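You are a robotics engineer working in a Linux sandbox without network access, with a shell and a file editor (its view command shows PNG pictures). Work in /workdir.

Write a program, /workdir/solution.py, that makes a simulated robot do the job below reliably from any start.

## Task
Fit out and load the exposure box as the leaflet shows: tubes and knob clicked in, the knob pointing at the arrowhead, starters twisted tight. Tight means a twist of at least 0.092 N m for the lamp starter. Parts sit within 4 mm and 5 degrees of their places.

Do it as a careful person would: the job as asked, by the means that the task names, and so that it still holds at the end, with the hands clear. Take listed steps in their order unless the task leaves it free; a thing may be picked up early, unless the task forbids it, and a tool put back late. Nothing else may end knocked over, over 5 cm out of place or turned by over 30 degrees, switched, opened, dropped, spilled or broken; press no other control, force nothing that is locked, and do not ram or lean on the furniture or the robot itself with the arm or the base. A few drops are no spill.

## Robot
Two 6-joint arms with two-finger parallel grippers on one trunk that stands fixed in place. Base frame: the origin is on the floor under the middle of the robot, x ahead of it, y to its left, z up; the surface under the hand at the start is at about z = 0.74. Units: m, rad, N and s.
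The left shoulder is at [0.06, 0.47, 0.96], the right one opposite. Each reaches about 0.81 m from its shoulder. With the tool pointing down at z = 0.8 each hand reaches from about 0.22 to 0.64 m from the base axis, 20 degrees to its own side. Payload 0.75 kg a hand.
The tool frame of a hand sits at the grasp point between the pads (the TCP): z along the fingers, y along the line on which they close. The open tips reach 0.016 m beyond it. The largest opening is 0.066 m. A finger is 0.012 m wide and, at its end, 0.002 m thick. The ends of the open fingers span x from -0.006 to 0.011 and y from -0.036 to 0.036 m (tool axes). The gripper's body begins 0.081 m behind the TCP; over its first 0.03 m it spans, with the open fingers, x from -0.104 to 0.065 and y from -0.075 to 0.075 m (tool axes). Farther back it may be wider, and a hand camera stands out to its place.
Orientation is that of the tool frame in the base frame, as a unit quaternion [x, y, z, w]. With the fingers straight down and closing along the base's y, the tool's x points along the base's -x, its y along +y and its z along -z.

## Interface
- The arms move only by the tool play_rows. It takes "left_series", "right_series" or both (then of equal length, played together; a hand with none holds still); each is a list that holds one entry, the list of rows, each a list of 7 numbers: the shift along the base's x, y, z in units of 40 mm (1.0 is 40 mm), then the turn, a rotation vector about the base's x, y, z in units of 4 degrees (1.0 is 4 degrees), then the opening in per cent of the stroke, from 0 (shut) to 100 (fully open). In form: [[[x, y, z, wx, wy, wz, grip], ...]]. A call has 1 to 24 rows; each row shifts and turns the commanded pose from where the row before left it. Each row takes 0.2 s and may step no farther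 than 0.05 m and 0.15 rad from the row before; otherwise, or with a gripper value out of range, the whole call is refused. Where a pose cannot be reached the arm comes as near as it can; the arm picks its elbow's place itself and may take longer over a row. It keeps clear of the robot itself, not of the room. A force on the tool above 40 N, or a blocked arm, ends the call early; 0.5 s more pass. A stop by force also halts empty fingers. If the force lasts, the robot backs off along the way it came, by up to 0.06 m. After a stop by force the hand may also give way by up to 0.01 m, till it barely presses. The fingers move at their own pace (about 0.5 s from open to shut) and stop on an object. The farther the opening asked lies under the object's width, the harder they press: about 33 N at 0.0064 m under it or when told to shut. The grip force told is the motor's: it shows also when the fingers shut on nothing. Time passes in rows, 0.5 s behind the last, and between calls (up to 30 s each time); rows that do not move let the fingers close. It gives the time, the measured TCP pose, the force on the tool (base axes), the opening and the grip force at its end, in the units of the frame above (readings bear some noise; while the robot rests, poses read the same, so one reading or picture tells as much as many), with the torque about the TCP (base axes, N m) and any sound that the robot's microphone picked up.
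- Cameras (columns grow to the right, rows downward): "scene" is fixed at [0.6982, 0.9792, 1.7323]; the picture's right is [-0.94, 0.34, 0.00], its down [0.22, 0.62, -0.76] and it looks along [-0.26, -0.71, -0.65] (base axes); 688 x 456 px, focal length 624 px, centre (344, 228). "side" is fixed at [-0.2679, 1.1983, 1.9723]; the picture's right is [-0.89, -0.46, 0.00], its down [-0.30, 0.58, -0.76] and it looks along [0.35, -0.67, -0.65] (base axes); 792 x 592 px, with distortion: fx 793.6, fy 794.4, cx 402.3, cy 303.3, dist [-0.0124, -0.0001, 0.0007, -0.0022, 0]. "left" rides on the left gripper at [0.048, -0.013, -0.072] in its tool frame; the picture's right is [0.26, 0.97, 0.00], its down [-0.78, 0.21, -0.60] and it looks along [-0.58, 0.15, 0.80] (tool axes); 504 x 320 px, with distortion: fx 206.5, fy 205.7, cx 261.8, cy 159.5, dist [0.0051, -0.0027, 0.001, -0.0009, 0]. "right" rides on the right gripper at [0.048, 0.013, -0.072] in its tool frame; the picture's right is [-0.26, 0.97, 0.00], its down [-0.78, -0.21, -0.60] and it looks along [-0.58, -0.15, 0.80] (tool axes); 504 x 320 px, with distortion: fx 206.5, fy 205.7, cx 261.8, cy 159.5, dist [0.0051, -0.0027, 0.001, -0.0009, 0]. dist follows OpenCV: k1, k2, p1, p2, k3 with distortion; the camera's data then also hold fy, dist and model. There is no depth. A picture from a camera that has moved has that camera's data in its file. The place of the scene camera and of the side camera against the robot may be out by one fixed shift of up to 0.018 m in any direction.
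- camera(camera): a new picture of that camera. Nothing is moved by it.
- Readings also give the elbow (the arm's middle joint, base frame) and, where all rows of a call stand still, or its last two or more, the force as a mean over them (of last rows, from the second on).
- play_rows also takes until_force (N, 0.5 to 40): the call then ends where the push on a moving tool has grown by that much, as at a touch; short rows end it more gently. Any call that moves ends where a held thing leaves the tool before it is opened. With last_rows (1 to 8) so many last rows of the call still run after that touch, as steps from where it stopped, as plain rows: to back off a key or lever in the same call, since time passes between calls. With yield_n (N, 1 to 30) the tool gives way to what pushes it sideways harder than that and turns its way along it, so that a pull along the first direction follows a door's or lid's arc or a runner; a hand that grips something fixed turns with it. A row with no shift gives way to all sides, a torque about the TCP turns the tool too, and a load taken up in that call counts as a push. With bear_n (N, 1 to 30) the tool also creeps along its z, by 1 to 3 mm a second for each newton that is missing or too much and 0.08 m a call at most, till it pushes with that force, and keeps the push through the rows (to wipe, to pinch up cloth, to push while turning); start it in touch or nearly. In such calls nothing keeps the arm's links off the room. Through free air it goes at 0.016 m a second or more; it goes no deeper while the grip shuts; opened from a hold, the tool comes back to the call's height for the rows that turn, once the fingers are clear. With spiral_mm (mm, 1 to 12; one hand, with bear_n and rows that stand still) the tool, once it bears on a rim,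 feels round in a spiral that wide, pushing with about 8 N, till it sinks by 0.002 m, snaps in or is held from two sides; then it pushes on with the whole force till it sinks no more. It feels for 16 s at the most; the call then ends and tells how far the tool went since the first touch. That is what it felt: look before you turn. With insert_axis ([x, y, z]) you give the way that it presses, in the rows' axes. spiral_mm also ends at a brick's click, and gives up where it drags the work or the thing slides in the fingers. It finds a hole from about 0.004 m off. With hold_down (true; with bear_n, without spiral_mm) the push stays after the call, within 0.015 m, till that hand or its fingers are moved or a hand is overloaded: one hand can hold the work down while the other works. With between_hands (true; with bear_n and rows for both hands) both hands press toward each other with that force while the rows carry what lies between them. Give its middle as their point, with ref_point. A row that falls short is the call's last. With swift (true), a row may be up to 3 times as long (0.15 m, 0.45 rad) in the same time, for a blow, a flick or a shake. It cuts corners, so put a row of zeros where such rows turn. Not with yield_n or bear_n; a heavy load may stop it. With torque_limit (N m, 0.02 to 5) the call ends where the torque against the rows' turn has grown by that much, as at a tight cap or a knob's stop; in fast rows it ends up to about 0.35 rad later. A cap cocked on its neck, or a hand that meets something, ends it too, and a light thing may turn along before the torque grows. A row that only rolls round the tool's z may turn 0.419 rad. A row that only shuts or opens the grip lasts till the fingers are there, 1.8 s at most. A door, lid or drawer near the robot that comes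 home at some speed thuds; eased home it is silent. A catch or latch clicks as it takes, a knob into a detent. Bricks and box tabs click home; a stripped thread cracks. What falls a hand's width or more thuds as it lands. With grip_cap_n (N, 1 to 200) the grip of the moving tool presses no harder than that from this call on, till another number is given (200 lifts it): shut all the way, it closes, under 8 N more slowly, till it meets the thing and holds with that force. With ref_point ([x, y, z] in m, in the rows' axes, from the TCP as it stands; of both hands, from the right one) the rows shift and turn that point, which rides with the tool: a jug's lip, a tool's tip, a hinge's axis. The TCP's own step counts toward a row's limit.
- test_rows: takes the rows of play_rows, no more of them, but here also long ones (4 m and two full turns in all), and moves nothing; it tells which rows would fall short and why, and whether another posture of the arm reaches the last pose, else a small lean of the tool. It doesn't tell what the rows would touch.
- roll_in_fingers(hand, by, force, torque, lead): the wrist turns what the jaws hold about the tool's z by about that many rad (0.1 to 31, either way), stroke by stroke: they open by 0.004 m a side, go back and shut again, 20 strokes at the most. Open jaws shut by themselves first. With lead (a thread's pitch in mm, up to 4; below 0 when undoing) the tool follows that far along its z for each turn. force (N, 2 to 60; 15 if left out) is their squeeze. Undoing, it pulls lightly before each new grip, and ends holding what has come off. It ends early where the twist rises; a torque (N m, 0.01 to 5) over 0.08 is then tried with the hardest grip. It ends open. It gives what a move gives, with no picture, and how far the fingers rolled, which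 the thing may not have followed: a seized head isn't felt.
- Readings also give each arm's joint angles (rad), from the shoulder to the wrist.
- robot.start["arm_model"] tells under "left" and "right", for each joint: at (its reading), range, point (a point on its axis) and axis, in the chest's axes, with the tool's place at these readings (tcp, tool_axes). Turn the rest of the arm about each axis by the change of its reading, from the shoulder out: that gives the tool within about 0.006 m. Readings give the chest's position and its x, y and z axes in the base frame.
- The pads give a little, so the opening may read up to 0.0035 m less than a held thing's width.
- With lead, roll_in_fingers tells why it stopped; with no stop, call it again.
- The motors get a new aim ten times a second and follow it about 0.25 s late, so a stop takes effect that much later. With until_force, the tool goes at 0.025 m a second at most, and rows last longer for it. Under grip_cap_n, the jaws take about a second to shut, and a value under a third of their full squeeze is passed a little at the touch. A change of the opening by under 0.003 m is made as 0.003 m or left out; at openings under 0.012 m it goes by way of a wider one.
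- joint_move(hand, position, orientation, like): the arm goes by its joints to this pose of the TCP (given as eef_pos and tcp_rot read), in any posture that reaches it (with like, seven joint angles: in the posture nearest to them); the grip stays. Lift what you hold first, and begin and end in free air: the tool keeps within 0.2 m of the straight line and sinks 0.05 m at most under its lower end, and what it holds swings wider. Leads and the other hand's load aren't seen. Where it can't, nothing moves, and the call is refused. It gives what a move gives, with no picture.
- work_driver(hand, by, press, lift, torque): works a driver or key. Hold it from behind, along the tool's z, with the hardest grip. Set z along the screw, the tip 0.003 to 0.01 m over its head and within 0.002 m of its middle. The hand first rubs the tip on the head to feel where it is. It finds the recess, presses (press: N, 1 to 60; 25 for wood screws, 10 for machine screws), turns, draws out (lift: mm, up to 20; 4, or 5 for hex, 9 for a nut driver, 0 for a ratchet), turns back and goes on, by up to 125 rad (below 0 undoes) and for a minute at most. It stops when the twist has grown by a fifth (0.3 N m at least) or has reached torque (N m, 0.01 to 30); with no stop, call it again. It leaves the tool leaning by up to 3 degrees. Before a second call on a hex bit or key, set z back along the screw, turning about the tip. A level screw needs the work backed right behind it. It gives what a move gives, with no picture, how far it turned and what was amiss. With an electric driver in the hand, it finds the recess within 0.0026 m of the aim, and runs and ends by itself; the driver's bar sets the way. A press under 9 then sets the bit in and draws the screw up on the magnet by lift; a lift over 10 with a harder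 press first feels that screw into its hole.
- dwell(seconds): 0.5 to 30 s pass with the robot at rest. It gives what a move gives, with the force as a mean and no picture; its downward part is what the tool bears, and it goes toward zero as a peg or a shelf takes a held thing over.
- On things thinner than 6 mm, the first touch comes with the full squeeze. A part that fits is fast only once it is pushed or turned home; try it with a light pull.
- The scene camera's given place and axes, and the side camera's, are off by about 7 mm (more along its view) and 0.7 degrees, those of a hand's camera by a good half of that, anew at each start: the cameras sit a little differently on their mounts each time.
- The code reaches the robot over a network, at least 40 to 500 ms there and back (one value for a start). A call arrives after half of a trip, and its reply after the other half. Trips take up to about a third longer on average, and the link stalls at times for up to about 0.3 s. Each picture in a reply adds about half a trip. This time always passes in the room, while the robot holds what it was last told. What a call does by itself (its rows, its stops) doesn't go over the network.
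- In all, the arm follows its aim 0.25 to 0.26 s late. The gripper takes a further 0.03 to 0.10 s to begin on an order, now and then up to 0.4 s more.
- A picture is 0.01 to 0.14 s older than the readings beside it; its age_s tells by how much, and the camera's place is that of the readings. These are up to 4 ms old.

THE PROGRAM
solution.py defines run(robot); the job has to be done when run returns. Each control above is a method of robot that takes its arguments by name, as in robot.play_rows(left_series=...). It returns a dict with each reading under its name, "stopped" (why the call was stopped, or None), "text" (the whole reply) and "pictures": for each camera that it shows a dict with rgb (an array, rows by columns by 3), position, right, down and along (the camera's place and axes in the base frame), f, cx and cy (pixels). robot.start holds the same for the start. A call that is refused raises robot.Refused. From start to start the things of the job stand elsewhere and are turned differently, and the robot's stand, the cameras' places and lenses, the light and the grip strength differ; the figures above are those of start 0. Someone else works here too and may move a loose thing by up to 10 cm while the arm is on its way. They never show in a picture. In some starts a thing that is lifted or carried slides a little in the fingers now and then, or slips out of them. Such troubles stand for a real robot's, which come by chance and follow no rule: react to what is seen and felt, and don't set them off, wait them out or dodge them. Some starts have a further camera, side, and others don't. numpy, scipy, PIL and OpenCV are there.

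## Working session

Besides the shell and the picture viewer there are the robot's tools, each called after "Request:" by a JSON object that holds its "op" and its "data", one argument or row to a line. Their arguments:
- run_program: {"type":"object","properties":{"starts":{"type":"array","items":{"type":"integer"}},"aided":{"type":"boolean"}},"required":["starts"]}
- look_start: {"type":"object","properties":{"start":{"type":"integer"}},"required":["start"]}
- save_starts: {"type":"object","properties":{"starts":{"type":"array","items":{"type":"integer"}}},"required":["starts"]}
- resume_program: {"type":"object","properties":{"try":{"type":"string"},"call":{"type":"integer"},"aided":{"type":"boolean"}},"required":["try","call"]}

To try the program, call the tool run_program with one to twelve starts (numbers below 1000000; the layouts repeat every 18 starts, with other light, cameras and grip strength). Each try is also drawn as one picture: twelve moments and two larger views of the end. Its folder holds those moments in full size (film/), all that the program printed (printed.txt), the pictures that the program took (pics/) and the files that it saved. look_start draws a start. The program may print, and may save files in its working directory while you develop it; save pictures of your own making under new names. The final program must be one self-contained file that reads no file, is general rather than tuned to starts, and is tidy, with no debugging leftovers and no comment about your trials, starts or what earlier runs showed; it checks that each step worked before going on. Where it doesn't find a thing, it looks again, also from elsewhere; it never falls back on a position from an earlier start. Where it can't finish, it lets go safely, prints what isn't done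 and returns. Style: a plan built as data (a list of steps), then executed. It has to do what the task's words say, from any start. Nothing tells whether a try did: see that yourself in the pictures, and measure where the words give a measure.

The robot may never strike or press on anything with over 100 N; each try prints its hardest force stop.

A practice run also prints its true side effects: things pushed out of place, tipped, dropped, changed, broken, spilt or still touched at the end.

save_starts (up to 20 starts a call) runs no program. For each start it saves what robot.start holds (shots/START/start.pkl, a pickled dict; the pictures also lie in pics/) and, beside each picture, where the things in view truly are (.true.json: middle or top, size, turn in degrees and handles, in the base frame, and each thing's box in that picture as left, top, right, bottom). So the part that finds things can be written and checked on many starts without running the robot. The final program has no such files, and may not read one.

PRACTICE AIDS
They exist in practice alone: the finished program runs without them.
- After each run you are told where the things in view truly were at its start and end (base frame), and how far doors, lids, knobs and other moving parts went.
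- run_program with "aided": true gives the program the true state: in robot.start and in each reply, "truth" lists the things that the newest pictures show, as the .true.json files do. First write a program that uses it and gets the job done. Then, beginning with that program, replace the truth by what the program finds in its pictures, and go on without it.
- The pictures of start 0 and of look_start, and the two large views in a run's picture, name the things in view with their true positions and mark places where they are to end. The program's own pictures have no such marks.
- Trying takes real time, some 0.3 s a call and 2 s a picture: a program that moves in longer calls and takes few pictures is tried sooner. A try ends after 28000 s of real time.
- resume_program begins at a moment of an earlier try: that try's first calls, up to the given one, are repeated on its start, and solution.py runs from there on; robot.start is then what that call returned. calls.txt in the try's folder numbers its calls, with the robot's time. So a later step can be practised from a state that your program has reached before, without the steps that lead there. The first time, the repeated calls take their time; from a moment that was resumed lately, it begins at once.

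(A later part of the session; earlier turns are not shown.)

```bash
cd /workdir && cat src/70_planning.py; cat build.sh; cat dev/all.py; cat dev/tools.py
```

```text
# ---------------------------------------------------------------------------------------------------------------
# Choosing grasps, and places to set a thing down where one grasp can't take it all the way
# ---------------------------------------------------------------------------------------------------------------

PAD_MIDDLE = 3.0
TILTS, STEEP_TILTS = (0, -12, 12, -24, 24, -34, 34), (-45, 45, -56, 56)
STEEPEST = 36 * DEG
REGRASP_COST = 1.6


@dataclass(eq=False)
class Grasp:
    """The tool's pose in a thing's frame, and the gap on and around the thing. A makeshift only serves to move it."""
    pose: np.ndarray
    width: float
    opening: float
    cost: float
    makeshift: bool


def grasps(frames, depth, width, opening, cost=0.0, makeshift=False, tilts=TILTS):
    """Grasps down the frames' z that close along their y, with the origin that far beyond the TCP."""
    leans = DOWN @ turn(Y, np.array(tilts) * DEG) @ shift(-PAD_MIDDLE, 0, -depth)
    return [Grasp(pose, width, opening, cost, makeshift) for pose in combine(frames, leans)]


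def by_the_bars(x, y, z, width, ways):
    """Grasps on the bars of a frame, best on the middle of a long one."""
    def bar(places, heading, cost, makeshift):
        frames = combine(combine(ways, np.array([shift(*spot, z) for spot in places])), turn(Z, circle(2) + heading))
        return grasps(frames, 10, width, width + 15, cost, makeshift)
    return (bar([(x, 0)], np.pi / 2, 0, False) + bar([(0, y)], 0, 1.5, True)
            + bar([(x, -y / 3), (x, y / 3)], np.pi / 2, 2.5, True))


ACROSS, BAND = inverse(LYING), shift(z=10)
GRASPS = {
    'tube': (grasps(ACROSS, 12, 16, 28) + grasps(ACROSS, 12.5, 16, 23, 1.0, True)
             + grasps(shift(z=[-27, 27]) @ ACROSS, 12.5, 16, 23, 2.0, True)),
    'starter': (grasps(BAND, 11, 21, 34) + grasps(BAND, 11, 21, 34, 0, True, (*STEEP_TILTS, -135, 135))
                + grasps(shift(z=[-5, 5]) @ ACROSS, 10, 21, 32, 0.1, True) + grasps(ACROSS, 12.5, 21, 27, 1.5, True)
                + grasps(turn(X, np.pi / 2) @ HALF_TURNS, 10, 36, 46, 1.0, True, [0])
                + grasps(turn(X, np.pi) @ BAND, 11, 21, 34, 0, True)),
    'knob': (grasps(shift(z=11) @ HALF_TURNS, 11, 30, 44)
             + grasps(shift(z=11) @ turn(Z, np.delete(circle(24), [0, 12])), 11, 30, 42, 0.15)),
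    'glass': by_the_bars(73, 99, 12.5, 10, HALF_TURNS),
    'screen': by_the_bars(54.5, 80.5, 23, 18, NO_TURN),
    'pad': grasps(shift(z=38) @ HALF_TURNS, 5, 14, 32) + grasps(shift(z=38) @ turn(Z, circle(4)[1::2]), 7, 49, 62, 0.7),
    'weight': (grasps(shift(z=11), 9, 44, 60) + grasps(shift(z=14), 11, 44, 53, 1.0, True)
               + grasps(shift(z=13), 6, 44, 56, 0.4, True, (*STEEP_TILTS, -90, 90))
               + grasps(shift(z=10) @ turn(X, np.pi / 2), 14, 20, 32, 1.0, True)),
}
# The turns that leave a thing looking the same.
TWINS = {'tube': combine(turn(Z, circle(36)), turn(X, circle(2))), 'starter': turn(Z, circle(24)), 'knob': NO_TURN,
         'glass': NO_TURN, 'screen': HALF_TURNS, 'pad': HALF_TURNS,
         'weight': combine(turn(Z, circle(24)), shift(z=10) @ turn(X, circle(2)) @ shift(z=-10))}
# Of the ways in which a thing can rest, every so-manyth is tried for setting it down.
REST_STEPS = {'tube': 4, 'starter': 2, 'knob': 6, 'glass': 10, 'screen': 3, 'pad': 3, 'weight': 1}


def grasp_costs(arm, room, thing, poses, grasp, opening):
    """For each pose of the thing: how awkward the grasp is there, and the best pose of the tool."""
    tools = poses[:, None] @ TWINS[thing.kind] @ grasp.pose
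    tilt = angle_between(tools[..., :3, Z], -UP)
    costs = np.where(tilt < 58 * DEG, (tilt / 0.6) ** 2, np.inf)
    joints = arm.solve(lifted(tools[np.isfinite(costs)], 25))
    margin = joint_margin(joints)
    costs[np.isfinite(costs)] += np.where(margin > 0, np.exp(-margin / 0.12), np.inf) + 0.04 * np.abs(joints[:, 5])
    margin = arm.stand_margin(tools[np.isfinite(costs)])
    costs[np.isfinite(costs)] += np.where(margin > -5, 3 * np.exp(-margin / 6), np.inf)
    costs += np.exp(arm.overload(tools, thing.kind, place(poses)[:, None]) / 14)
    for miss in room.misses:
        costs += 1.5 * (norm((tools - miss)[..., :3, :] * (25, 25, 25, 1)).max(-1) < 10)
    if len(poses) > 1:
        np.put_along_axis(costs, costs.argsort(1)[:, 6:], np.inf, 1)
    usable = np.isfinite(costs)
    if usable.any():
        centres, radii = hand_spheres(opening)
        spheres = transform(tools[usable], centres)
        radii = radii + 8 * (radii > 0)
        low, free = (spheres[..., Z] - radii).min(1), room.clearance(spheres, radii, [thing], table=False)
        costs[usable] += np.where((free > 0) & (low > -1.5), 2 * np.exp(-np.abs(free) / 2.5) + np.maximum(0.5 - low, 0),
                                  np.inf)
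    return costs.min(1), tools[np.arange(len(poses)), costs.argmin(1)]


def resting_places(arms, room, thing, goal):
    """Poses well within the bare table: some that both arms reach, some on the way to the goal, some with room."""
    inland = 5 * cv2.distanceTransform(room.open_table().astype(np.uint8), cv2.DIST_L2, 3)[::2, ::3]
    spots, brink = GRID[::2, ::3][inland > 0], 2 * np.maximum(45 - inland[inland > 0], 0)
    spans = np.array([norm(spots[:, :2] - place(arm.base)[:2]) for arm in arms])
    detour = norm(spots - thing.middle) + 0.5 * norm(spots - place(goal)) + 3 * np.abs(spans.min(0) - 420)
    space = np.min([other.shape.distance(transform(inverse(other.pose), spots + 40 * UP))
                    for other in room.besides(thing)], 0)
    outline = thing.shape.points[::len(thing.shape.points) // 60]
    places, rests = [], LOOKS[thing.kind].rests[::REST_STEPS[thing.kind]]
    if thing.kind == 'weight' and abs(thing.pose[Z, Z]) < 0.7:
        rests = np.vstack([rests, tipped_weights(45, 6)])  # Left like this, it settles on its face.
    for ranking, rest in product((spans.max(0), detour, detour / 3 + 3 * np.maximum(130 - space, 0)), rests):
        poses = shift(*spots[(ranking + brink).argsort()[:700]].T) @ rest
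        poses = poses[room.on_open_table(transform(poses, 0.9 * outline)).all(-1)]
        poses = poses[room.clearance(transform(poses, outline), 0, [thing], table=False) > 12] if len(poses) else poses
        for _ in range(10 if thing.kind in ('starter', 'weight') and rest[Z, Z] > 0.9 else 3):
            places += list(poses[:1])
            poses = poses[norm(place(poses) - place(poses[:1])) > 35]
    return np.array(places).reshape(-1, 4, 4)


@dataclass
class Leg:
    """One arm takes the thing at a pose of its tool and leaves it at the end pose."""
    arm: Arm
    grasp: Grasp
    tool: np.ndarray
    end: np.ndarray
    last: bool


def next_leg(arms, room, thing, goal):
    """The first leg of the cheapest way to the goal."""
    holds = list(product(arms, GRASPS[thing.kind]))

    def options(poses, useful, spare=None):
        costs, tools = np.full((len(poses), len(holds)), np.inf), np.zeros((len(poses), len(holds), 4, 4))
        for index in np.flatnonzero(useful):
            arm, grasp = holds[index]
            costs[:, index], tools[:, index] = grasp_costs(arm, room, thing, poses, grasp,
                                                           grasp.width + spare if spare else grasp.opening)
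        return costs, tools

    extra = np.array([grasp.cost for _, grasp in holds])
    take, takes = options(thing.pose[None], extra >= 0)
    leave, leaves = options(goal[None], [not grasp.makeshift for _, grasp in holds], 6)
    onward = np.where(angle_between(leaves[..., :3, Z], -UP) < STEEPEST, leave + extra, np.inf)
    if (take + onward).min() > REGRASP_COST and len(places := resting_places(arms, room, thing, goal)):
        relay, relays = options(places, np.isfinite(take[0]) | (extra < 0.5))
        remaining = (relay + onward).min(1)
        remaining = np.minimum(remaining, (relay + extra + (relay + remaining[:, None]).min(0)).min(1) + REGRASP_COST)
        onward = np.vstack([onward, relay + extra + remaining[:, None] + REGRASP_COST])
        leaves = np.vstack([leaves, relays])
    total = take + onward
    if not np.isfinite(total.min()):
        return None
    where, which = np.unravel_index(total.argmin(), total.shape)
    arm, grasp = holds[which]
    return Leg(arm, grasp, takes[0, which], leaves[where, which] @ inverse(grasp.pose), where == 0)
#!/bin/bash
# build.sh [dev files]  -> solution.py ; without an argument the final program
cd /workdir
files=$(ls src/[1-9]*.py); if [ -n "$1" ]; then files="$files dev/tools.py $*"; fi
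python - $files <<'P'
import sys
open('solution.py','w').write('\n\n\n'.join(open(f).read().strip('\n') for f in sys.argv[1:])+'\n')
P
python -c "import ast;ast.parse(open('/workdir/solution.py').read())" && wc -l solution.py
# whole program, logged
# development only
import pickle as _pk, time as _time, sys as _sys, traceback as _tb
np.set_printoptions(precision=0, suppress=True, linewidth=200, legacy="1.25")
def _callers():
    f, out = _sys._getframe(2), []
    while f:
        if f.f_code.co_name not in ('g', 'call', '<lambda>', '<module>'): out.append(f.f_code.co_name)
        if f.f_code.co_name == 'run': break
        f = f.f_back
    return out[::-1]
class Rec:
    def __init__(s, robot):
        s._r = robot; s.start = robot.start; s.Refused = robot.Refused; s.step = 'survey'; s.room = None
        s.log = [('start', {}, s._strip(robot.start), {})]; s.time = 0; s.first = 0; Rec.me = s
    def _strip(s, r):
        r = dict(r)
        if r.get('pictures'): r['pictures'] = {c: {k: v for k, v in p.items() if k != 'rgb'} for c, p in r['pictures'].items()}
        return r
    def __getattr__(s, name):
        f = getattr(s._r, name)
        def call(**kw):
            r = f(**kw); s.log.append((name, kw, s._strip(r), dict(step=s.step, stack=_callers(), cpu=_time.process_time()))); s.time = r.get('time_s', s.time); return r
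        return call
    def tag(s, **kw): s.log[-1][3].update(kw)
    def note(s, *a): s.log[-1][3].setdefault('notes', []).append(' '.join(map(str, a)))
    def save(s): _pk.dump(s.log, open('log.pkl', 'wb'))
def _wrap(cls, name, after):
    f = getattr(cls, name)
    def g(s, *a, **k):
        r = f(s, *a, **k); after(s, r, *a, **k); return r
    setattr(cls, name, g)
def _after(name, after):
    f = globals()[name]
    def g(*a, **k):
        r = f(*a, **k); after(r, *a, **k); return r
    globals()[name] = g
def _things(room): return room and [(t.kind, t.pose, t.fitted) for t in room.things]
_wrap(Arm, 'view', lambda s, v: s.robot.tag(side=s.side, joints=s.joints, gap=s.gap, pose=v.pose, mount=s.mount, zero=s.zero, base=s.base, cast=v.cast, held=s.held and (s.held.kind, s.held.pose), things=_things(s.robot.room)))
_wrap(Arm, 'command', lambda s, r, aims, **k: s.robot.tag(side=s.side, joints=s.joints, aim=s.aim, aims=np.array(aims), pose=s.pose(), held=s.held and (s.held.kind, s.held.pose)))
_wrap(Arm, 'drive', lambda s, r, path, push=NO_PUSH, **k: s.robot.tag(path=np.array(path), push=push, goal=s.pose(path[-1])))
_wrap(Room, '__init__', lambda s, r: setattr(Rec.me, 'room', s))
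_wrap(Room, 'update', lambda s, r, *a, **k: Rec.me.tag(things_after=_things(s)))
_wrap(Setback, '__init__', lambda s, r, text: Rec.me.note('SETBACK', text))
_after('look_in_hand', lambda v, arm: Rec.me.tag(held_after=arm.held.pose))
_after('as_seen', lambda M, view, room, arm, base: Rec.me.tag(as_seen=M))
_after('misfit', lambda r, *a: (Rec.me.note('misfit', *np.round(r[:3], 1), '|', *np.round(r[3:] / DEG, 1)), Rec.me.tag(misfit=r, goal=a[4], thing=(a[3].kind, a[3].pose))))
_after('follow_box', lambda r, room, view: (Rec.me.note('box', *np.round(place(room.box.pose)[:2], 1)), Rec.me.tag(box=room.box.pose)))
_after('next_leg', lambda l, arms, room, thing, *a: Rec.me.note('leg', l and (l.arm.side, GRASPS[thing.kind].index(l.grasp), l.grasp.width, round(angle_between(l.tool[:3, Z], -UP) / DEG), place(thing.pose), place(l.end), l.last)))
def true_pose(t):
    c = np.array(t['centre']) * 1000 - [0, 0, 740]; a = t['yaw'] * DEG; n = t['name']
    kind = next(k for k in ('box', 'leaflet', 'rest', 'tube', 'starter', 'knob', 'glass', 'screen', 'pad', 'weight', '') if k in n)
    if kind == 'tube' or kind == 'starter' and 60 < t['tilt'] < 120: return kind, shift(*c) @ turn(Z, a) @ LYING
    if kind == 'starter': return kind, shift(*c) @ turn(Y, t['tilt'] * DEG)
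    if kind == 'leaflet': return kind, shift(c[0], c[1], 0) @ turn(Z, a + 90 * DEG) @ shift(x=-96.5) @ turn(Y, 36 * DEG)
    return kind, shift(c[0], c[1], c[2] - 500 * t['size'][2]) @ turn(Z, a + 90 * DEG)
def extra(r):
    return [l for l in r['text'].split('\n') if l and not l.startswith(('left_', 'right_', 'time_s', 'chest', 'left joints', 'right joints'))]
def checkpoint(robot, name, arms, room):
    n = len(robot.log) - 1 + robot.first
    _pk.dump((n, [{k: (v.__dict__ if isinstance(v, (Thing, Grasp)) else v) for k, v in a.__dict__.items() if k != 'robot'} for a in arms], {k: ([t.__dict__ for t in v] if k == 'things' else v) for k, v in room.__dict__.items()}), open(f'ck_{n}_{name.replace(" ", "")}.pkl', 'wb'))
    return n
def restore(robot, path):
    robot.first, As, R = _pk.load(open(path, 'rb')); arms = []
    for d in As:
        a = Arm.__new__(Arm); a.__dict__.update(d); a.robot = robot; a.held = a.held and Thing(**a.held); a.grasp = a.grasp and Grasp(**a.grasp); arms.append(a)
    room = Room(); room.__dict__.update(R); room.things = [Thing(**t) for t in room.things]
    return arms, room
_persist, _run = persist, run
def persist(arms, room, step):
    Rec.me.step = step.name; checkpoint(Rec.me, step.name, arms, room); Rec.me.tag(box=room.box.pose); Rec.me.save()
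    return _persist(arms, room, step)
_print = print
def print(*a):
    if not str(a[0]).endswith(': done'): _print(f'[{len(Rec.me.log) - 1}]', *a)
    if str(a[0]).startswith(('Stopped', 'The arms')) and not isinstance(_sys.exc_info()[1], Failure): _print(_tb.format_exc()[-900:])
def run(robot):
    robot = Rec(robot)
    try: globals().get('main', _run)(robot)
    finally: robot.save(); _print('time', robot.time, 'cpu', round(_time.process_time()), 'calls', len(robot.log))
```

```bash
cd /workdir && ./build.sh dev/all.py && timeout 500 python dev/mock.py 0 2>&1 | tail -15; awk 'length>120' src/*.py | head
```

```text
2111 solution.py
time 687.0000000000142 cpu 101 calls 393
```

Request:
{"op": "run_program", "data": {
  "starts": [302,308,311,318,321,327],
  "aided": true
}}

```text
start 302: the program ran to its end; ended at 1002 s after 579 calls; force stops 0; side effects: none; picture: runs/037_start302/film.png
truly, at the start (base frame, m): framed glass middle [0.601, 0.465, 0.749], turned -112.0 degrees; pink coated screen middle [0.399, 0.359, 0.754], turned -84.0 degrees; pressure pad middle [0.376, -0.213, 0.765], turned -84.0 degrees; red ring weight middle [0.304, -0.359, 0.75], turned -121.0 degrees; red ring weight middle [0.55, -0.378, 0.75], turned 98.0 degrees; lamp tube middle [0.545, -0.265, 0.753], turned -94.0 degrees; lamp starter middle [0.518, -0.151, 0.75], turned -7.0 degrees; lamp tube middle [0.58, -0.268, 0.753], turned -94.0 degrees; lamp starter middle [0.597, -0.167, 0.75], turned -17.0 degrees; lamp tube middle [0.616, -0.27, 0.753], turned -94.0 degrees; lamp starter middle [0.495, -0.247, 0.758], turned -71.0 degrees; timer knob middle [0.482, -0.412, 0.748], turned 150.0 degrees; exposure box middle [0.485, 0.051, 0.767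], turned -90.0 degrees; tube rest middle [0.581, -0.268, 0.746], turned -94.0 degrees; exposure leaflet middle [0.758, -0.019, 0.873], turned -92.0 degrees
truly, at the end (base frame, m): framed glass middle [0.484, 0.101, 0.795], turned -90.0 degrees; pink coated screen middle [0.483, 0.1, 0.805], turned -91.0 degrees; pressure pad middle [0.483, 0.1, 0.818], turned -90.0 degrees; red ring weight middle [0.484, 0.142, 0.824], turned -83.0 degrees; red ring weight middle [0.483, 0.058, 0.824], turned -68.0 degrees; lamp tube middle [0.526, 0.099, 0.762], turned -90.0 degrees; lamp starter middle [0.539, -0.043, 0.78], turned 3.0 degrees; lamp tube middle [0.484, 0.1, 0.762], turned -90.0 degrees; lamp starter middle [0.494, -0.042, 0.78], turned -165.0 degrees; lamp tube middle [0.442, 0.1, 0.762], turned -90.0 degrees; lamp starter middle [0.449, -0.042, 0.78], turned -169.0 degrees; timer knob middle [0.426, -0.083, 0.783], turned -90.0 degrees
[564] centring, attempt 1: the pad or the screen was 2.7 mm off
time 1001.6 cpu 76 calls 580

start 308: the program ran to its end; ended at 934 s after 533 calls; force stops 0; side effects: none; picture: runs/037_start308/film.png
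truly, at the start (base frame, m): framed glass middle [0.612, 0.403, 0.749], turned 145.0 degrees; pink coated screen middle [0.369, 0.373, 0.754], turned -78.0 degrees; pressure pad middle [0.335, -0.187, 0.765], turned -88.0 degrees; red ring weight middle [0.337, -0.34, 0.75], turned -173.0 degrees; red ring weight middle [0.38, -0.439, 0.75], turned -30.0 degrees; lamp tube middle [0.552, -0.25, 0.753], turned -68.0 degrees; lamp starter middle [0.464, -0.145, 0.75], turned 67.0 degrees; lamp tube middle [0.586, -0.237, 0.753], turned -68.0 degrees; lamp starter middle [0.421, -0.289, 0.75], turned 151.0 degrees; lamp tube middle [0.619, -0.223, 0.753], turned -68.0 degrees; lamp starter middle [0.49, -0.242, 0.758], turned -97.0 degrees; timer knob middle [0.509, -0.367, 0.748], turned -20.0 degrees; exposure box middle [0.485, 0.051, 0.767], turned -90.0 degrees; tube rest middle [0.586, -0.237, 0.746], turned -68.0 degrees
truly, at the end (base frame, m): framed glass middle [0.484, 0.1, 0.795], turned -90.0 degrees; pink coated screen middle [0.485, 0.101, 0.805], turned -90.0 degrees; pressure pad middle [0.485, 0.101, 0.818], turned -90.0 degrees; red ring weight middle [0.485, 0.059, 0.824], turned 5.0 degrees; red ring weight middle [0.486, 0.143, 0.824], turned 37.0 degrees; lamp tube middle [0.443, 0.1, 0.762], turned 90.0 degrees; lamp starter middle [0.54, -0.042, 0.78], turned -110.0 degrees; lamp tube middle [0.485, 0.1, 0.762], turned 90.0 degrees; lamp starter middle [0.45, -0.042, 0.78], turned -152.0 degrees; lamp tube middle [0.527, 0.1, 0.762], turned 90.0 degrees; lamp starter middle [0.495, -0.042, 0.78], turned -169.0 degrees; timer knob middle [0.427, -0.083, 0.783], turned -90.0 degrees
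time 933.6 cpu 73 calls 534

start 311: the program ran to its end; ended at 1256 s after 628 calls; force stops 0; side effects: none; picture: runs/037_start311/film.png
truly, at the start (base frame, m): framed glass middle [0.666, 0.438, 0.749], turned -150.0 degrees; pink coated screen middle [0.336, 0.359, 0.754], turned -61.0 degrees; pressure pad middle [0.284, -0.175, 0.765], turned -97.0 degrees; red ring weight middle [0.362, -0.411, 0.75], turned 175.0 degrees; red ring weight middle [0.368, -0.349, 0.75], turned -90.0 degrees; lamp tube middle [0.511, -0.207, 0.753], turned -100.0 degrees; lamp starter middle [0.415, -0.168, 0.75], turned -163.0 degrees; lamp tube middle [0.547, -0.213, 0.753], turned -100.0 degrees; lamp starter middle [0.374, -0.257, 0.75], turned 159.0 degrees; lamp tube middle [0.687, -0.326, 0.748], turned 116.0 degrees; lamp starter middle [0.459, -0.32, 0.758], turned -101.0 degrees; timer knob middle [0.514, -0.362, 0.748], turned 151.0 degrees; tube rest middle [0.547, -0.214, 0.746], turned -100.0 degrees; exposure box middle [0.435, 0.051, 0.767], turned -90.0 degrees
truly, at the end (base frame, m): framed glass middle [0.435, 0.099, 0.795], turned -90.0 degrees; pink coated screen middle [0.433, 0.1, 0.805], turned -90.0 degrees; pressure pad middle [0.434, 0.1, 0.818], turned -90.0 degrees; red ring weight middle [0.435, 0.142, 0.824], turned 157.0 degrees; red ring weight middle [0.435, 0.058, 0.824], turned 125.0 degrees; lamp tube middle [0.477, 0.1, 0.762], turned -90.0 degrees; lamp starter middle [0.49, -0.042, 0.78], turned -177.0 degrees; lamp tube middle [0.435, 0.1, 0.762], turned -90.0 degrees; lamp starter middle [0.445, -0.042, 0.78], turned 156.0 degrees; lamp tube middle [0.393, 0.1, 0.762], turned 90.0 degrees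; lamp starter middle [0.4, -0.042, 0.78], turned -160.0 degrees; timer knob middle [0.377, -0.083, 0.783], turned -90.0 degrees
[504] pad, attempt 1: the pad is 2.5 mm and 0.8 degrees off
[613] centring, attempt 1: the pad or the screen was 3.1 mm off
time 1256.1 cpu 79 calls 629

start 318: the program ran to its end; ended at 1106 s after 540 calls; force stops 0; side effects: none; picture: runs/037_start318/film.png
truly, at the start (base frame, m): framed glass middle [0.61, 0.496, 0.749], turned -46.0 degrees; pink coated screen middle [0.363, 0.429, 0.754], turned 68.0 degrees; pressure pad middle [0.307, -0.213, 0.765], turned -88.0 degrees; red ring weight middle [0.359, -0.345, 0.75], turned 100.0 degrees; red ring weight middle [0.543, -0.314, 0.75], turned -105.0 degrees; lamp tube middle [0.47, -0.159, 0.753], turned -93.0 degrees; lamp starter middle [0.364, -0.094, 0.758], turned -99.0 degrees; lamp tube middle [0.506, -0.161, 0.753], turned -93.0 degrees; lamp starter middle [0.275, -0.099, 0.75], turned -10.0 degrees; lamp tube middle [0.542, -0.163, 0.753], turned -93.0 degrees; lamp starter middle [0.479, -0.286, 0.75], turned -84.0 degrees; timer knob middle [0.4, -0.265, 0.748], turned 1.0 degrees; tube rest middle [0.507, -0.161, 0.746], turned -93.0 degrees; exposure box middle [0.435, 0.101, 0.767], turned -90.0 degrees; exposure leaflet middle [0.703, 0.119, 0.873], turned -97.0 degrees
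truly, at the end (base frame, m): framed glass middle [0.436, 0.149, 0.795], turned -90.0 degrees; pink coated screen middle [0.435, 0.149, 0.805], turned -90.0 degrees; pressure pad middle [0.435, 0.149, 0.818], turned -90.0 degrees; red ring weight middle [0.436, 0.107, 0.824], turned 141.0 degrees; red ring weight middle [0.435, 0.191, 0.824], turned -62.0 degrees; lamp tube middle [0.477, 0.149, 0.762], turned -90.0 degrees; lamp starter middle [0.489, 0.007, 0.78], turned 103.0 degrees; lamp tube middle [0.435, 0.15, 0.762], turned -90.0 degrees; lamp starter middle [0.444, 0.008, 0.78], turned 177.0 degrees; lamp tube middle [0.393, 0.15, 0.762], turned -90.0 degrees; lamp starter middle [0.399, 0.008, 0.78], turned -177.0 degrees; timer knob middle [0.376, -0.033, 0.783], turned -90.0 degrees
time 1105.6 cpu 69 calls 541

start 321: the program ran to its end; ended at 1278 s after 632 calls; force stops 0; side effects: none; picture: runs/037_start321/film.png
truly, at the start (base frame, m): framed glass middle [0.583, 0.472, 0.749], turned -60.0 degrees; pink coated screen middle [0.338, 0.439, 0.754], turned -13.0 degrees; pressure pad middle [0.295, -0.162, 0.765], turned -93.0 degrees; red ring weight middle [0.289, -0.318, 0.75], turned -15.0 degrees; red ring weight middle [0.652, -0.235, 0.75], turned 81.0 degrees; lamp tube middle [0.478, -0.233, 0.753], turned -58.0 degrees; lamp starter middle [0.395, -0.098, 0.75], turned -149.0 degrees; lamp tube middle [0.509, -0.214, 0.753], turned -58.0 degrees; lamp starter middle [0.373, -0.168, 0.75], turned -96.0 degrees; lamp tube middle [0.539, -0.195, 0.753], turned -58.0 degrees; lamp starter middle [0.388, -0.306, 0.75], turned -132.0 degrees; timer knob middle [0.415, -0.377, 0.748], turned -19.0 degrees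; exposure box middle [0.435, 0.101, 0.767], turned -90.0 degrees; tube rest middle [0.509, -0.214, 0.746], turned -58.0 degrees; exposure leaflet middle [0.683, 0.109, 0.873], turned -96.0 degrees
truly, at the end (base frame, m): framed glass middle [0.434, 0.15, 0.795], turned -90.0 degrees; pink coated screen middle [0.434, 0.15, 0.805], turned -90.0 degrees; pressure pad middle [0.434, 0.15, 0.818], turned -90.0 degrees; red ring weight middle [0.435, 0.192, 0.824], turned 8.0 degrees; red ring weight middle [0.434, 0.107, 0.824], turned 165.0 degrees; lamp tube middle [0.393, 0.15, 0.762], turned 90.0 degrees; lamp starter middle [0.399, 0.008, 0.78], turned -117.0 degrees; lamp tube middle [0.435, 0.149, 0.762], turned 90.0 degrees; lamp starter middle [0.489, 0.007, 0.78], turned 25.0 degrees; lamp tube middle [0.477, 0.149, 0.762], turned 90.0 degrees; lamp starter middle [0.444, 0.007, 0.78], turned 74.0 degrees; timer knob middle [0.376, -0.033, 0.783], turned -90.0 degrees; tube rest middle [0.5, -0.219, 0.746], turned -59.0 degrees
[231] starter 1, attempt 1: the hand cannot take the starter to its place as it lies in the fingers
[617] centring, attempt 1: the pad or the screen was 2.6 mm off
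time 1277.4 cpu 85 calls 633

start 327: the program ran to its end; ended at 1041 s after 481 calls; force stops 0; side effects: none; picture: runs/037_start327/film.png
truly, at the start (base frame, m): framed glass middle [0.649, 0.422, 0.749], turned 77.0 degrees; pink coated screen middle [0.427, 0.395, 0.754], turned -81.0 degrees; pressure pad middle [0.306, -0.217, 0.765], turned -123.0 degrees; red ring weight middle [0.282, -0.342, 0.75], turned -9.0 degrees; red ring weight middle [0.632, -0.327, 0.75], turned 166.0 degrees; lamp tube middle [0.483, -0.281, 0.753], turned -92.0 degrees; lamp starter middle [0.563, -0.134, 0.75], turned -155.0 degrees; lamp tube middle [0.519, -0.282, 0.753], turned -92.0 degrees; lamp starter middle [0.499, -0.153, 0.758], turned -102.0 degrees; lamp tube middle [0.555, -0.284, 0.753], turned -92.0 degrees; lamp starter middle [0.408, -0.242, 0.75], turned 18.0 degrees; timer knob middle [0.437, -0.383, 0.748], turned -17.0 degrees; exposure box middle [0.435, 0.051, 0.767], turned -90.0 degrees; tube rest middle [0.52, -0.282, 0.746], turned -92.0 degrees; exposure leaflet middle [0.728, -0.016, 0.873], turned -85.0 degrees
truly, at the end (base frame, m): framed glass middle [0.436, 0.099, 0.795], turned -90.0 degrees; pink coated screen middle [0.435, 0.1, 0.805], turned -90.0 degrees; pressure pad middle [0.435, 0.099, 0.818], turned -90.0 degrees; red ring weight middle [0.435, 0.057, 0.824], turned -143.0 degrees; red ring weight middle [0.436, 0.141, 0.824], turned -173.0 degrees; lamp tube middle [0.477, 0.1, 0.762], turned -90.0 degrees; lamp starter middle [0.445, -0.042, 0.78], turned 56.0 degrees; lamp tube middle [0.435, 0.1, 0.762], turned -90.0 degrees; lamp starter middle [0.49, -0.042, 0.78], turned 159.0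 degrees; lamp tube middle [0.393, 0.1, 0.762], turned -90.0 degrees; lamp starter middle [0.4, -0.042, 0.78], turned 43.0 degrees; timer knob middle [0.377, -0.083, 0.783], turned -90.0 degrees; tube rest middle [0.52, -0.282, 0.746], turned -92.0 degrees
time 1041.1 cpu 65 calls 482
```

```bash
cd /workdir; cat tmp/t119.py; python tmp/t119.py 037 2>&1 | tail -40
```

```text
exec(open('/workdir/dev/lib.py').read())
np.set_printoptions(precision=1)
for run in sorted(os.listdir('/workdir/runs')):
    if run<'028': continue
    try: log=load(run)
    except Exception: continue
    for i,(n,kw,r,t) in enumerate(log):
        if t.get('step')=='centring' and any('misfit' in x for x in t.get('notes',[])):
            M=np.array([[float(v) for v in x.split()[1:] if v!='|'] for x in t['notes'] if 'misfit' in x])
            T={}
            for e in log[:i+1]:
                for x in e[2].get('truth',[]): T[true_pose(x)[0]]=x
            b=np.array(T['box']['centre'][:2])*1000+(0,49)
            o=f'{run} {i}'
            for k,m in (('pad',M[:3]),('screen',M[3:6])):
                o+=f" | {k} est {m.mean(0)[[0,1,5]]} sd {m.std(0)[[0,1,5]]} true {np.array(T[k]['centre'][:2])*1000-b} {(T[k]['yaw']+180)%180-90:.0f}"
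            print(o)
031_start214 503 | pad est [1.1 2.8 0. ] sd [0.6 0.8 0.1] true [1. 1.] 0 | screen est [ 0.8  1.2 -0.3] sd [0.1 0.1 0.2] true [1. 1.] 0
031_start214 535 | pad est [-1.  -1.1  0.1] sd [0.3 0.5 0.2] true [-1. -2.] 0 | screen est [-2.3 -3.2 -0.2] sd [0.2 0.2 0.1] true [-3. -4.] 0
031_start214 565 | pad est [-0.2  0.9 -0.1] sd [0.4 0.7 0.1] true [0. 0.] 0 | screen est [-0.3  0.4  0. ] sd [0.6 1.1 0.1] true [-1. -1.] 0
031_start215 478 | pad est [ 1.1  1.9 -0. ] sd [0.5 0.5 0.2] true [2. 1.] 0 | screen est [0.7 1.5 0.6] sd [0.5 0.4 0.2] true [1. 2.] 1
031_start216 455 | pad est [-0.2  2.6  0. ] sd [0.4 0.5 0.1] true [0. 2.] 0 | screen est [-0.6  0.7  0.5] sd [0.5 0.5 0.2] true [-1.  0.] 0
031_start216 484 | pad est [ 1.4 -0.3 -0.1] sd [0.4 0.4 0.2] true [ 2. -1.] 0 | screen est [ 0.5 -0.9  0.1] sd [0.5 1.1 0.2] true [ 1. -2.] 0
033_start217 444 | pad est [1.5 4.2 0.5] sd [0.2 0.6 0.1] true [1. 4.] 1 | screen est [0.4 3.2 0. ] sd [0.2 2.3 0.2] true [0. 1.] 0
033_start217 475 | pad est [ 0.9 -0.2  0.1] sd [0.3 0.7 0. ] true [ 1. -1.] 0 | screen est [-1.1 -0.6  0. ] sd [0.4 1.2 0. ] true [-1. -2.] 0
033_start219 487 | pad est [ 3.1  0.9 -0.2] sd [0.3 0.7 0.1] true [3. 0.] 0 | screen est [2.1 1.8 0. ] sd [0.1 0.9 0.1] true [2. 1.] 0
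033_start219 515 | pad est [ 0.2 -0.1  0.1] sd [0.2 0.5 0. ] true [0. 0.] 0 | screen est [-1.2 -2.5  0.1] sd [0.7 1.1 0. ] true [-2. -2.] 0
033_start219 542 | pad est [1. 0. 0.] sd [0.5 0.7 0.1] true [ 1. -1.] 0 | screen est [ 1.8 -0.4 -0. ] sd [0.4 0.9 0.1] true [ 1. -1.] 0
033_start220 534 | pad est [-0.7  1.  -0.3] sd [0.1 0.5 0.1] true [-1.  0.] 0 | screen est [-0.2 -2.2 -0.4] sd [0.6 0.7 0.1] true [-1. -2.] 0
033_start221 525 | pad est [ 1.7 -0.3  0.4] sd [0.5 0.7 0.1] true [ 2. -1.] 0 | screen est [ 1.5 -0.7  0.5] sd [1.1 1.4 0.2] true [ 1. -1.] 0
033_start223 429 | pad est [-1.1 -1.8  0.3] sd [0.2 0.3 0. ] true [-1. -3.] 0 | screen est [-0.8 -1.9 -0.3] sd [0.8 0.3 0. ] true [-2. -3.] 0
033_start224 483 | pad est [2.3 1.4 0.4] sd [0.4 0.5 0. ] true [2. 0.] 0 | screen est [1.2 2.5 0.1] sd [0.5 1.2 0. ] true [1. 1.] 0
033_start224 516 | pad est [ 0.5  0.1 -0.2] sd [0.4 0.5 0.1] true [ 1. -1.] 0 | screen est [-0.6  0.7  0. ] sd [0.5 1.  0.2] true [-1.  0.] 0
034_start5006 569 | pad est [ 0.8 -0.1 -0.6] sd [0.2 0.6 0.1] true [ 1. -1.] -1 | screen est [-0.2  1.6  0.1] sd [0.2 1.3 0.1] true [0. 1.] 0
034_start5008 524 | pad est [ 1.8  0.1 -0.8] sd [0.6 0.7 0. ] true [ 1. -1.] -1 | screen est [ 0.3 -1.1  0.1] sd [0.2 0.3 0.1] true [ 0. -1.] 0
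034_start5010 593 | pad est [ 0.6 -0.8  0.3] sd [0.5 0.4 0.1] true [ 1. -2.] 0 | screen est [0.7 1.1 0.5] sd [0.5 0.3 0. ] true [1. 1.] 0
034_start5015 635 | pad est [0.6 2.2 0.6] sd [0.2 0.5 0.1] true [0. 2.] 1 | screen est [0.8 0.4 0. ] sd [0.2 0.3 0. ] true [0. 1.] 0
034_start5017 576 | pad est [ 0.7 -0.6 -1. ] sd [0.2 0.6 0. ] true [ 1. -1.] -1 | screen est [ 0.5 -0.5  0.1] sd [0.6 0.4 0.1] true [0. 0.] 0
034_start5018 553 | pad est [ 0.2 -0.2 -0.6] sd [0.2 0.5 0.1] true [ 0. -1.] -1 | screen est [0.3 0.2 0.1] sd [0.2 0.4 0.1] true [0. 0.] 0
036_start700002 440 | pad est [ 1.8  2.2 -0.1] sd [0.2 0.5 0.1] true [2. 2.] 0 | screen est [0.5 1.  0.3] sd [0.4 0.2 0.2] true [0. 1.] 0
036_start700002 468 | pad est [-0.6 -0.4  0.1] sd [0.2 0.4 0. ] true [ 0. -1.] 0 | screen est [-1.3 -0.3  0.5] sd [0.4 1.2 0.1] true [-1. -1.] 0
036_start700011 447 | pad est [-1.2  1.6  0.3] sd [0.2 0.4 0.1] true [-1.  1.] 0 | screen est [0.5 1.  0.1] sd [0.5 0.4 0.2] true [1. 0.] 0
036_start700012 477 | pad est [ 1.6  1.7 -0.2] sd [0.2 1.  0.2] true [1. 1.] 0 | screen est [1.1 1.8 0. ] sd [0.3 0.6 0. ] true [1. 1.] 0
036_start700014 524 | pad est [ 0.1  1.1 -0.7] sd [0.2 0.4 0.1] true [0. 0.] -1 | screen est [-0.1  0.4 -0.1] sd [0.  0.8 0.1] true [-1. -1.] 0
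036_start700018 601 | pad est [2.2 2.5 0.3] sd [0.3 0.5 0. ] true [2. 1.] 0 | screen est [ 0.2 -0.1  0. ] sd [0.2 0.2 0.1] true [ 0. -1.] 0
036_start700018 631 | pad est [-0.3 -0.2  0.1] sd [0.3 0.6 0.1] true [ 0. -1.] 0 | screen est [-1.1 -0.  -0.2] sd [0.1 1.1 0. ] true [-2. -1.] 0
036_start700019 524 | pad est [-1.6  3.5  1. ] sd [0.4 0.5 0.2] true [-1.  3.] 1 | screen est [-0.3  1.3  0.3] sd [0.5 0.3 0.2] true [0. 1.] 0
036_start700019 550 | pad est [-1.  -0.8 -0.2] sd [0.3 0.4 0. ] true [-1. -1.] 0 | screen est [ 1.4 -2.3 -0.2] sd [0.4 0.3 0.1] true [ 1. -2.] 0
037_start302 547 | pad est [ 2.2 -1.6  1.7] sd [0.3 0.5 0. ] true [ 3. -3.] 2 | screen est [ 1.4 -1.1  0.6] sd [0.4 0.9 0.2] true [ 2. -1.] 0
037_start302 576 | pad est [-1.1  0.6 -0.1] sd [0.3 0.6 0.2] true [-1.  0.] 0 | screen est [-1.6  1.3 -0.6] sd [0.2 1.1 0.1] true [-1.  0.] -1
037_start308 530 | pad est [-0.2  1.7 -0.2] sd [0.5 0.4 0.1] true [0. 1.] 0 | screen est [-0.   0.9  0.2] sd [0.4 0.4 0.3] true [0. 1.] 0
037_start311 593 | pad est [ 3.   0.8 -0.1] sd [0.2 0.5 0.2] true [3. 1.] 0 | screen est [ 1.7 -0.6 -0.1] sd [0.5 0.8 0.3] true [ 1. -1.] 0
037_start311 625 | pad est [-1.   0.2 -0.2] sd [0.5 0.8 0. ] true [-1.  0.] 0 | screen est [-1.9 -0.2  0.2] sd [0.5 0.7 0. ] true [-2.  0.] 0
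037_start318 537 | pad est [0.6 0.3 0.1] sd [0.2 0.4 0. ] true [ 0. -1.] 0 | screen est [0.5 0.4 0.2] sd [0.2 0.9 0. ] true [ 0. -1.] 0
037_start321 600 | pad est [-0.   0.4  0.4] sd [0.5 0.3 0.2] true [1. 1.] 0 | screen est [0.4 2.5 0.3] sd [0.6 1.3 0.2] true [1. 2.] 0
037_start321 629 | pad est [-0.4  0.8 -0.2] sd [0.3 0.6 0. ] true [0. 1.] 0 | screen est [ 0.   1.  -0.1] sd [0.5 1.3 0. ] true [0. 1.] 0
037_start327 478 | pad est [ 0.6 -0.8 -0.1] sd [0.3 0.5 0.1] true [ 0. -1.] 0 | screen est [0.7 0.6 0.2] sd [0.2 1.1 0. ] true [0. 0.] 0
```

```bash
cd /workdir && python dev/tr.py 037_start311 screen | cut -c1-220 | tail -32; python dev/tr.py 037_start311 pad | cut -c1-220 | tail -75
```

```text
444 l hover>travel (290.2,331.4,78.3) err(0.1,-2.0,-4.8)
445 l fetch>hover
446 l close_on>glide (289.2,332.3,54.0) err(-1.3,0.3,-2.4) F(3,-1,5) g32.6
447 l settle>nudge (290.2,332.9,53.7) err(-0.3,0.9,-0.3) F(1,-0,-0) g32.6
448 l close_on>glide (290.4,330.8,31.8) err(-0.2,-1.2,-0.6) F(1,-0,5) g32.6
449 l fetch>close_on>grip (290.4,330.8,31.8) F(-2,2,5) g17.3
450 l lift_out>glide (290.8,330.4,55.3) err(0.4,-0.4,-1.5) F(-1,1,-11) g17.3 held(336.1,360.8,22.7) true(335.2,362.4,23.0) 0 yaw30/-150
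451 l lower_into>travel (382.5,101.1,121.3) err(-0.3,1.1,2.9)
452 l lower_into>glide (382.2,100.8,103.1) err(-0.6,0.8,0.7) F(-8,10,-0) g17.3 held(436.6,105.7,70.6) true(437.2,106.6,70.0) 0 yaw1/-179
453 l lower_into>look_in_hand seen(-0.5,0.3,-0.1) inhand(0.4,0.0,-0.1)(-0.2,-0.2,-0.2) est-true(-0.7,-0.5,-0.3) tilt0.0
454 l settle>nudge (383.0,99.1,103.5) err(0.6,-0.9,0.4) F(-6,6,-4) g17.3 held(437.4,103.9,71.1) true(437.3,104.6,72.0) 0 yaw1/-179
455 l settle>nudge (383.2,98.9,104.0) err(0.7,-1.0,0.5) F(1,-1,-3) g17.3 held(437.5,104.0,71.6) true(437.3,104.6,72.0) 0 yaw1/-179
456 l settle>nudge (383.2,98.9,104.0) err(0.6,-1.0,-0.0) F(3,-5,-3) g17.3 held(437.6,103.8,71.6) true(437.3,104.6,72.0) 0 yaw1/-179
457 l settle>nudge (381.8,101.1,105.9) err(-0.8,1.2,1.8) F(-3,4,-4) g17.3 held(435.9,106.3,73.1) true(435.2,106.6,72.0) 1 yaw1/-179
458 l settle>nudge (382.2,99.5,106.4) err(-0.4,-0.3,0.5) F(-6,6,-2) g17.3 held(436.3,104.6,73.6) true(436.2,105.6,73.0) 1 yaw1/-179
459 l sinks_in>glide (382.3,99.2,88.4) err(-0.1,-0.8,-2.9) F(-0,1,3) g17.3 held(436.7,104.2,55.9) true(437.3,104.6,56.0) 0 yaw1/-179
460 l sinks_in>glide (382.9,99.0,83.1) err(0.5,-0.9,-1.2) F(2,-3,5) g17.4 held(437.4,103.9,50.8) true(437.3,104.6,51.0) 0 yaw1/-179
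461 l sinks_in>glide (382.9,99.0,83.1) err(0.5,-0.9,1.3) F(3,-3,11) g17.3 held(437.4,104.0,50.8) true(437.3,104.6,51.0) 0 yaw1/-179
462 l centre_in>glide (383.4,96.0,85.5) err(0.5,-3.1,0.4) F(-2,4,-7) g17.3 held(438.1,100.7,53.5) true(438.3,101.6,54.0) 0 yaw1/-179
463 l settle>glide (381.3,98.5,84.2) err(-1.1,-1.5,-1.7) F(4,-6,-6) g17.3 held(435.7,103.5,51.7) true(435.3,104.6,52.0) 0 yaw1/-179
464 l settle>nudge (382.6,99.7,85.2) err(0.4,0.1,1.0) F(-2,4,-4) g17.3 held(437.2,104.9,53.1) true(437.2,105.6,53.0) 1 yaw1/-179
465 l centre_in>let_go>grip (383.7,99.4,85.2) F(3,-4,-0) g26.3 held(438.5,104.5,53.5) true(437.2,105.6,51.0) 0 yaw1/-180
466 l let_go>glide (383.2,99.9,133.8) err(-0.5,0.5,-1.4) F(0,0,-7) g26.3
467 l look>travel (428.4,80.3,194.4) err(2.6,1.5,3.5)
468 l look seen(-0.1,0.6,0.5) misfit 0.2 0.4 -1.2 | -0.2 -0.0 -0.1 leg ('right', 0, 14, 0, ([ 290., -170.,   -0.]), ([270.,   5.,   0.]), False)
469 l make_way>travel (317.4,477.0,312.5) err(-1.8,2.7,-1.6)
470 r hover>travel (290.5,-172.3,88.3) err(-2.2,-1.6,-4.7)
471 r fetch>hover
472 r close_on>glide (292.9,-170.6,67.4) err(-0.1,1.3,-0.1) F(-1,-0,4) g31.8
473 r settle>nudge (292.3,-170.9,67.8) err(-0.7,1.0,0.4) F(-5,-6,-2) g31.8
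474 r settle>nudge (293.9,-171.1,68.2) err(0.8,0.9,0.4) F(-1,-0,-1) g31.8
475 r close_on>glide (295.5,-169.0,44.8) err(2.5,3.0,1.3) F(2,3,4) g31.8
476 r fetch>close_on>grip (296.2,-169.3,44.6) F(3,3,13) g15.4
477 r lift_out>glide (296.8,-169.0,69.3) err(0.6,0.3,-0.3) F(-1,-2,-9) g15.4 held(291.0,-168.2,25.2) true(291.5,-168.2,25.0) 0 yaw-6/-6
478 r set_down>travel (278.1,6.1,78.0) err(2.3,1.1,3.9)
479 r fetch>set_down>look_in_hand inhand(-0.4,-0.2,0.1)(0.3,0.0,0.1) est-true(0.4,-0.3,-0.3) tilt0.0
480 r set_down>glide (274.0,6.0,52.0) err(-1.4,1.1,-0.3) F(2,3,3) g15.4 held(268.6,6.1,7.7) true(268.4,5.6,8.0) 0 yaw-0/0
481 r set_down>glide (275.3,5.1,44.1) err(-0.1,0.1,1.9) F(2,4,6) g15.4 held(269.9,5.1,-0.1) true(270.4,4.6,0.0) 0 yaw-0/0
482 r relax>glide (275.3,5.5,44.1) err(0.0,0.4,0.0) F(1,4,-1) g15.4 held(269.9,5.7,-0.1) true(270.4,4.6,0.0) 0 yaw-0/0
483 r set_down>let_go>grip (275.8,5.3,44.1) F(1,3,-2) g32.3 held(270.5,5.4,-0.1) true(270.4,4.6,0.0) 0 yaw-0/0
484 r let_go>glide (276.8,4.7,93.7) err(1.0,-0.6,-0.5) F(-1,-1,-7) g32.3 leg ('left', 0, 14, 0, ([270.,   6.,   0.]), ([437., 105.,  53.]), True)
485 r make_way>travel (328.0,-466.4,319.0) err(-1.9,-0.7,0.5)
486 l hover>travel (272.7,-2.0,95.6) err(-0.2,-7.7,2.6)
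487 l fetch>hover
488 l close_on>glide (274.0,5.4,65.7) err(0.4,-0.1,-1.2) F(2,-3,4) g32.3
489 l close_on>glide (273.1,5.1,42.1) err(-0.4,-0.4,-0.7) F(-0,-2,3) g32.3
490 l fetch>close_on>grip (273.3,5.9,41.6) F(1,-3,7) g15.4
491 l lift_out>glide (273.6,7.9,65.1) err(0.3,1.9,-1.5) F(-1,1,-7) g15.4 held(270.7,7.7,23.3) true(270.4,7.6,23.0) 0 yaw-0/0
492 l lower_into>travel (441.5,108.0,145.2) err(1.3,3.0,2.4)
493 l lower_into>glide (440.6,105.6,126.9) err(0.4,0.6,0.2) F(2,-1,3) g15.4 held(438.0,105.3,85.1) true(437.3,104.6,85.0) 0 yaw1/1
494 l lower_into>look_in_hand seen(-0.1,1.2,-0.4) inhand(0.6,0.5,0.4)(-0.3,-0.2,-0.1) est-true(0.2,1.2,-0.3) tilt0.0
495 l sinks_in>glide (440.7,105.3,114.4) err(-0.0,-0.7,-1.3) F(2,-2,3) g15.4 held(437.2,105.6,72.3) true(437.3,104.6,73.0) 0 yaw1/1
496 l sinks_in>glide (439.7,104.6,106.8) err(-1.1,-1.4,-1.9) F(2,-2,3) g15.4 held(436.2,104.8,64.7) true(437.3,104.6,65.0) 0 yaw1/1
497 l sinks_in>glide (440.6,103.7,94.6) err(-0.1,-2.3,1.4) F(1,-1,10) g15.4 held(437.2,104.0,52.5) true(437.3,103.6,53.0) 0 yaw1/1
498 l centre_in>glide (441.1,100.9,98.8) err(0.4,-2.8,2.2) F(-2,3,-5) g15.4 held(437.8,101.1,56.6) true(438.3,101.6,57.0) 0 yaw1/1
499 l settle>glide (438.4,102.9,95.1) err(-2.2,-2.7,-3.6) F(11,-12,-4) g15.4 held(434.8,103.4,53.0) true(436.3,102.6,54.0) 0 yaw1/1
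500 l settle>glide (441.0,105.6,96.9) err(0.4,-0.0,-1.8) F(7,-7,-6) g15.4 held(437.4,106.0,54.8) true(437.2,105.6,55.0) 0 yaw1/1
501 l centre_in>let_go>grip (441.3,105.3,100.6) F(10,-10,-3) g22.3 held(437.9,105.5,58.5) true(437.2,105.6,53.0) 0 yaw1/1
502 l let_go>glide (440.5,106.2,151.8) err(-0.8,1.0,1.1) F(-0,0,-6) g22.3
503 l look>travel (455.3,127.5,207.4) err(0.3,-0.5,3.8)
504 l look seen(-0.5,-1.1,-1.6) misfit 0.2 2.5 0.1 | 0.7 -0.4 -0.1 SETBACK the pad is 2.5 mm and 0.8 degrees off
505 l clear_hands>grip (455.5,127.4,208.7) F(2,-1,-4) g32.3
506 l clear_hands>glide (454.8,126.7,250.0) err(-0.8,-0.7,1.3) F(-15,10,-5) g32.3
507 l look>travel (450.2,82.1,240.6) err(1.1,0.5,1.1)
508 l take_stock>look box 437.8 55.6
509 l look>travel (454.0,128.6,220.6) err(-1.0,0.5,-3.0)
510 l take_stock>look leg ('left', 7, 14, 1, ([438., 106.,  52.]), ([437., 105.,  53.]), True)
511 l hover>travel (442.4,105.4,145.5) err(1.5,0.0,0.3)
512 l fetch>hover
513 l close_on>glide (441.4,106.3,121.9) err(0.6,0.0,1.2) F(2,-2,4) g32.3
514 l close_on>glide (438.8,105.7,93.6) err(-2.0,-0.6,-3.0) F(-4,4,3) g32.3
515 l fetch>close_on>grip (439.0,105.5,94.2) F(-4,4,4) g15.4
516 l lift_out>glide (439.1,105.9,116.0) err(0.2,0.4,-3.2) F(-0,1,-8) g15.4 held(437.6,105.9,75.4) true(438.2,105.6,76.0) 0 yaw1/-179
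517 l lower_into>travel (437.4,105.3,141.6) err(-1.2,0.2,0.0)
518 l lower_into>glide (438.2,104.1,127.8) err(-0.4,-0.9,2.2) F(2,-3,3) g15.4 held(437.3,104.0,87.2) true(436.3,103.6,87.0) 1 yaw1/-179
519 l lower_into>look_in_hand seen(0.5,-1.1,0.1) inhand(0.5,0.4,0.2)(-0.4,-0.4,0.0) est-true(0.6,0.7,-0.0) tilt1.0
520 l settle>nudge (438.6,104.5,126.1) err(-0.5,0.9,-1.6) F(-1,1,-2) g15.4 held(437.4,104.8,85.4) true(437.3,104.6,86.0) 1 yaw1/-179
521 l settle>nudge (439.8,102.0,128.7) err(0.7,-1.6,2.6) F(-7,6,-3) g15.4 held(438.7,101.9,88.0) true(438.3,101.6,88.0) 1 yaw1/-179
522 l settle>nudge (439.5,103.1,128.7) err(0.3,-0.4,0.0) F(2,-2,-3) g15.4 held(438.3,103.3,88.0) true(438.3,102.6,88.0) 1 yaw1/-179
523 l sinks_in>glide (439.2,105.3,109.6) err(-0.6,1.5,-5.2) F(-12,10,-0) g15.4 held(437.1,105.7,68.9) true(437.3,104.6,69.0) 1 yaw1/-179
524 l sinks_in>glide (440.7,103.5,108.8) err(0.9,-0.3,1.0) F(12,-11,-2) g15.4 held(438.8,103.3,68.0) true(439.3,103.6,68.0) 0 yaw1/-179
525 l sinks_in>glide (440.3,104.0,93.2) err(0.5,0.2,0.8) F(0,0,9) g15.4 held(438.4,104.0,52.4) true(439.3,103.6,53.0) 0 yaw1/-179
526 l centre_in>glide (441.7,102.6,96.8) err(1.4,-1.4,1.7) F(-3,4,-6) g15.4 held(440.0,102.6,56.0) true(440.3,102.6,57.0) 0 yaw1/-179
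527 l settle>nudge (439.9,102.5,98.2) err(-0.0,-0.7,1.3) F(-3,2,-2) g15.4 held(437.8,102.5,57.4) true(438.3,102.6,58.0) 0 yaw1/-179
528 l settle>nudge (439.7,103.5,98.7) err(-0.2,0.2,0.6) F(-7,7,-3) g15.4 held(437.5,103.7,58.0) true(438.3,103.6,58.0) 1 yaw1/-179
529 l centre_in>let_go>grip (440.6,103.7,100.7) F(-8,8,-1) g22.3 held(438.5,104.0,60.0) true(439.3,103.6,53.0) 0 yaw1/-179
530 l let_go>glide (439.9,104.7,146.9) err(-0.7,1.1,-3.8) F(0,0,-6) g22.3
531 l look>travel (454.3,125.1,206.3) err(-1.0,-0.7,-0.5)
532 l look seen(0.2,-1.3,-1.3) misfit 1.2 0.4 0.6 | 0.9 -0.2 -0.7 leg ('right', 4, 44, 24, ([ 376., -346.,    0.]), ([438.,  63.,  74.]), True)
```

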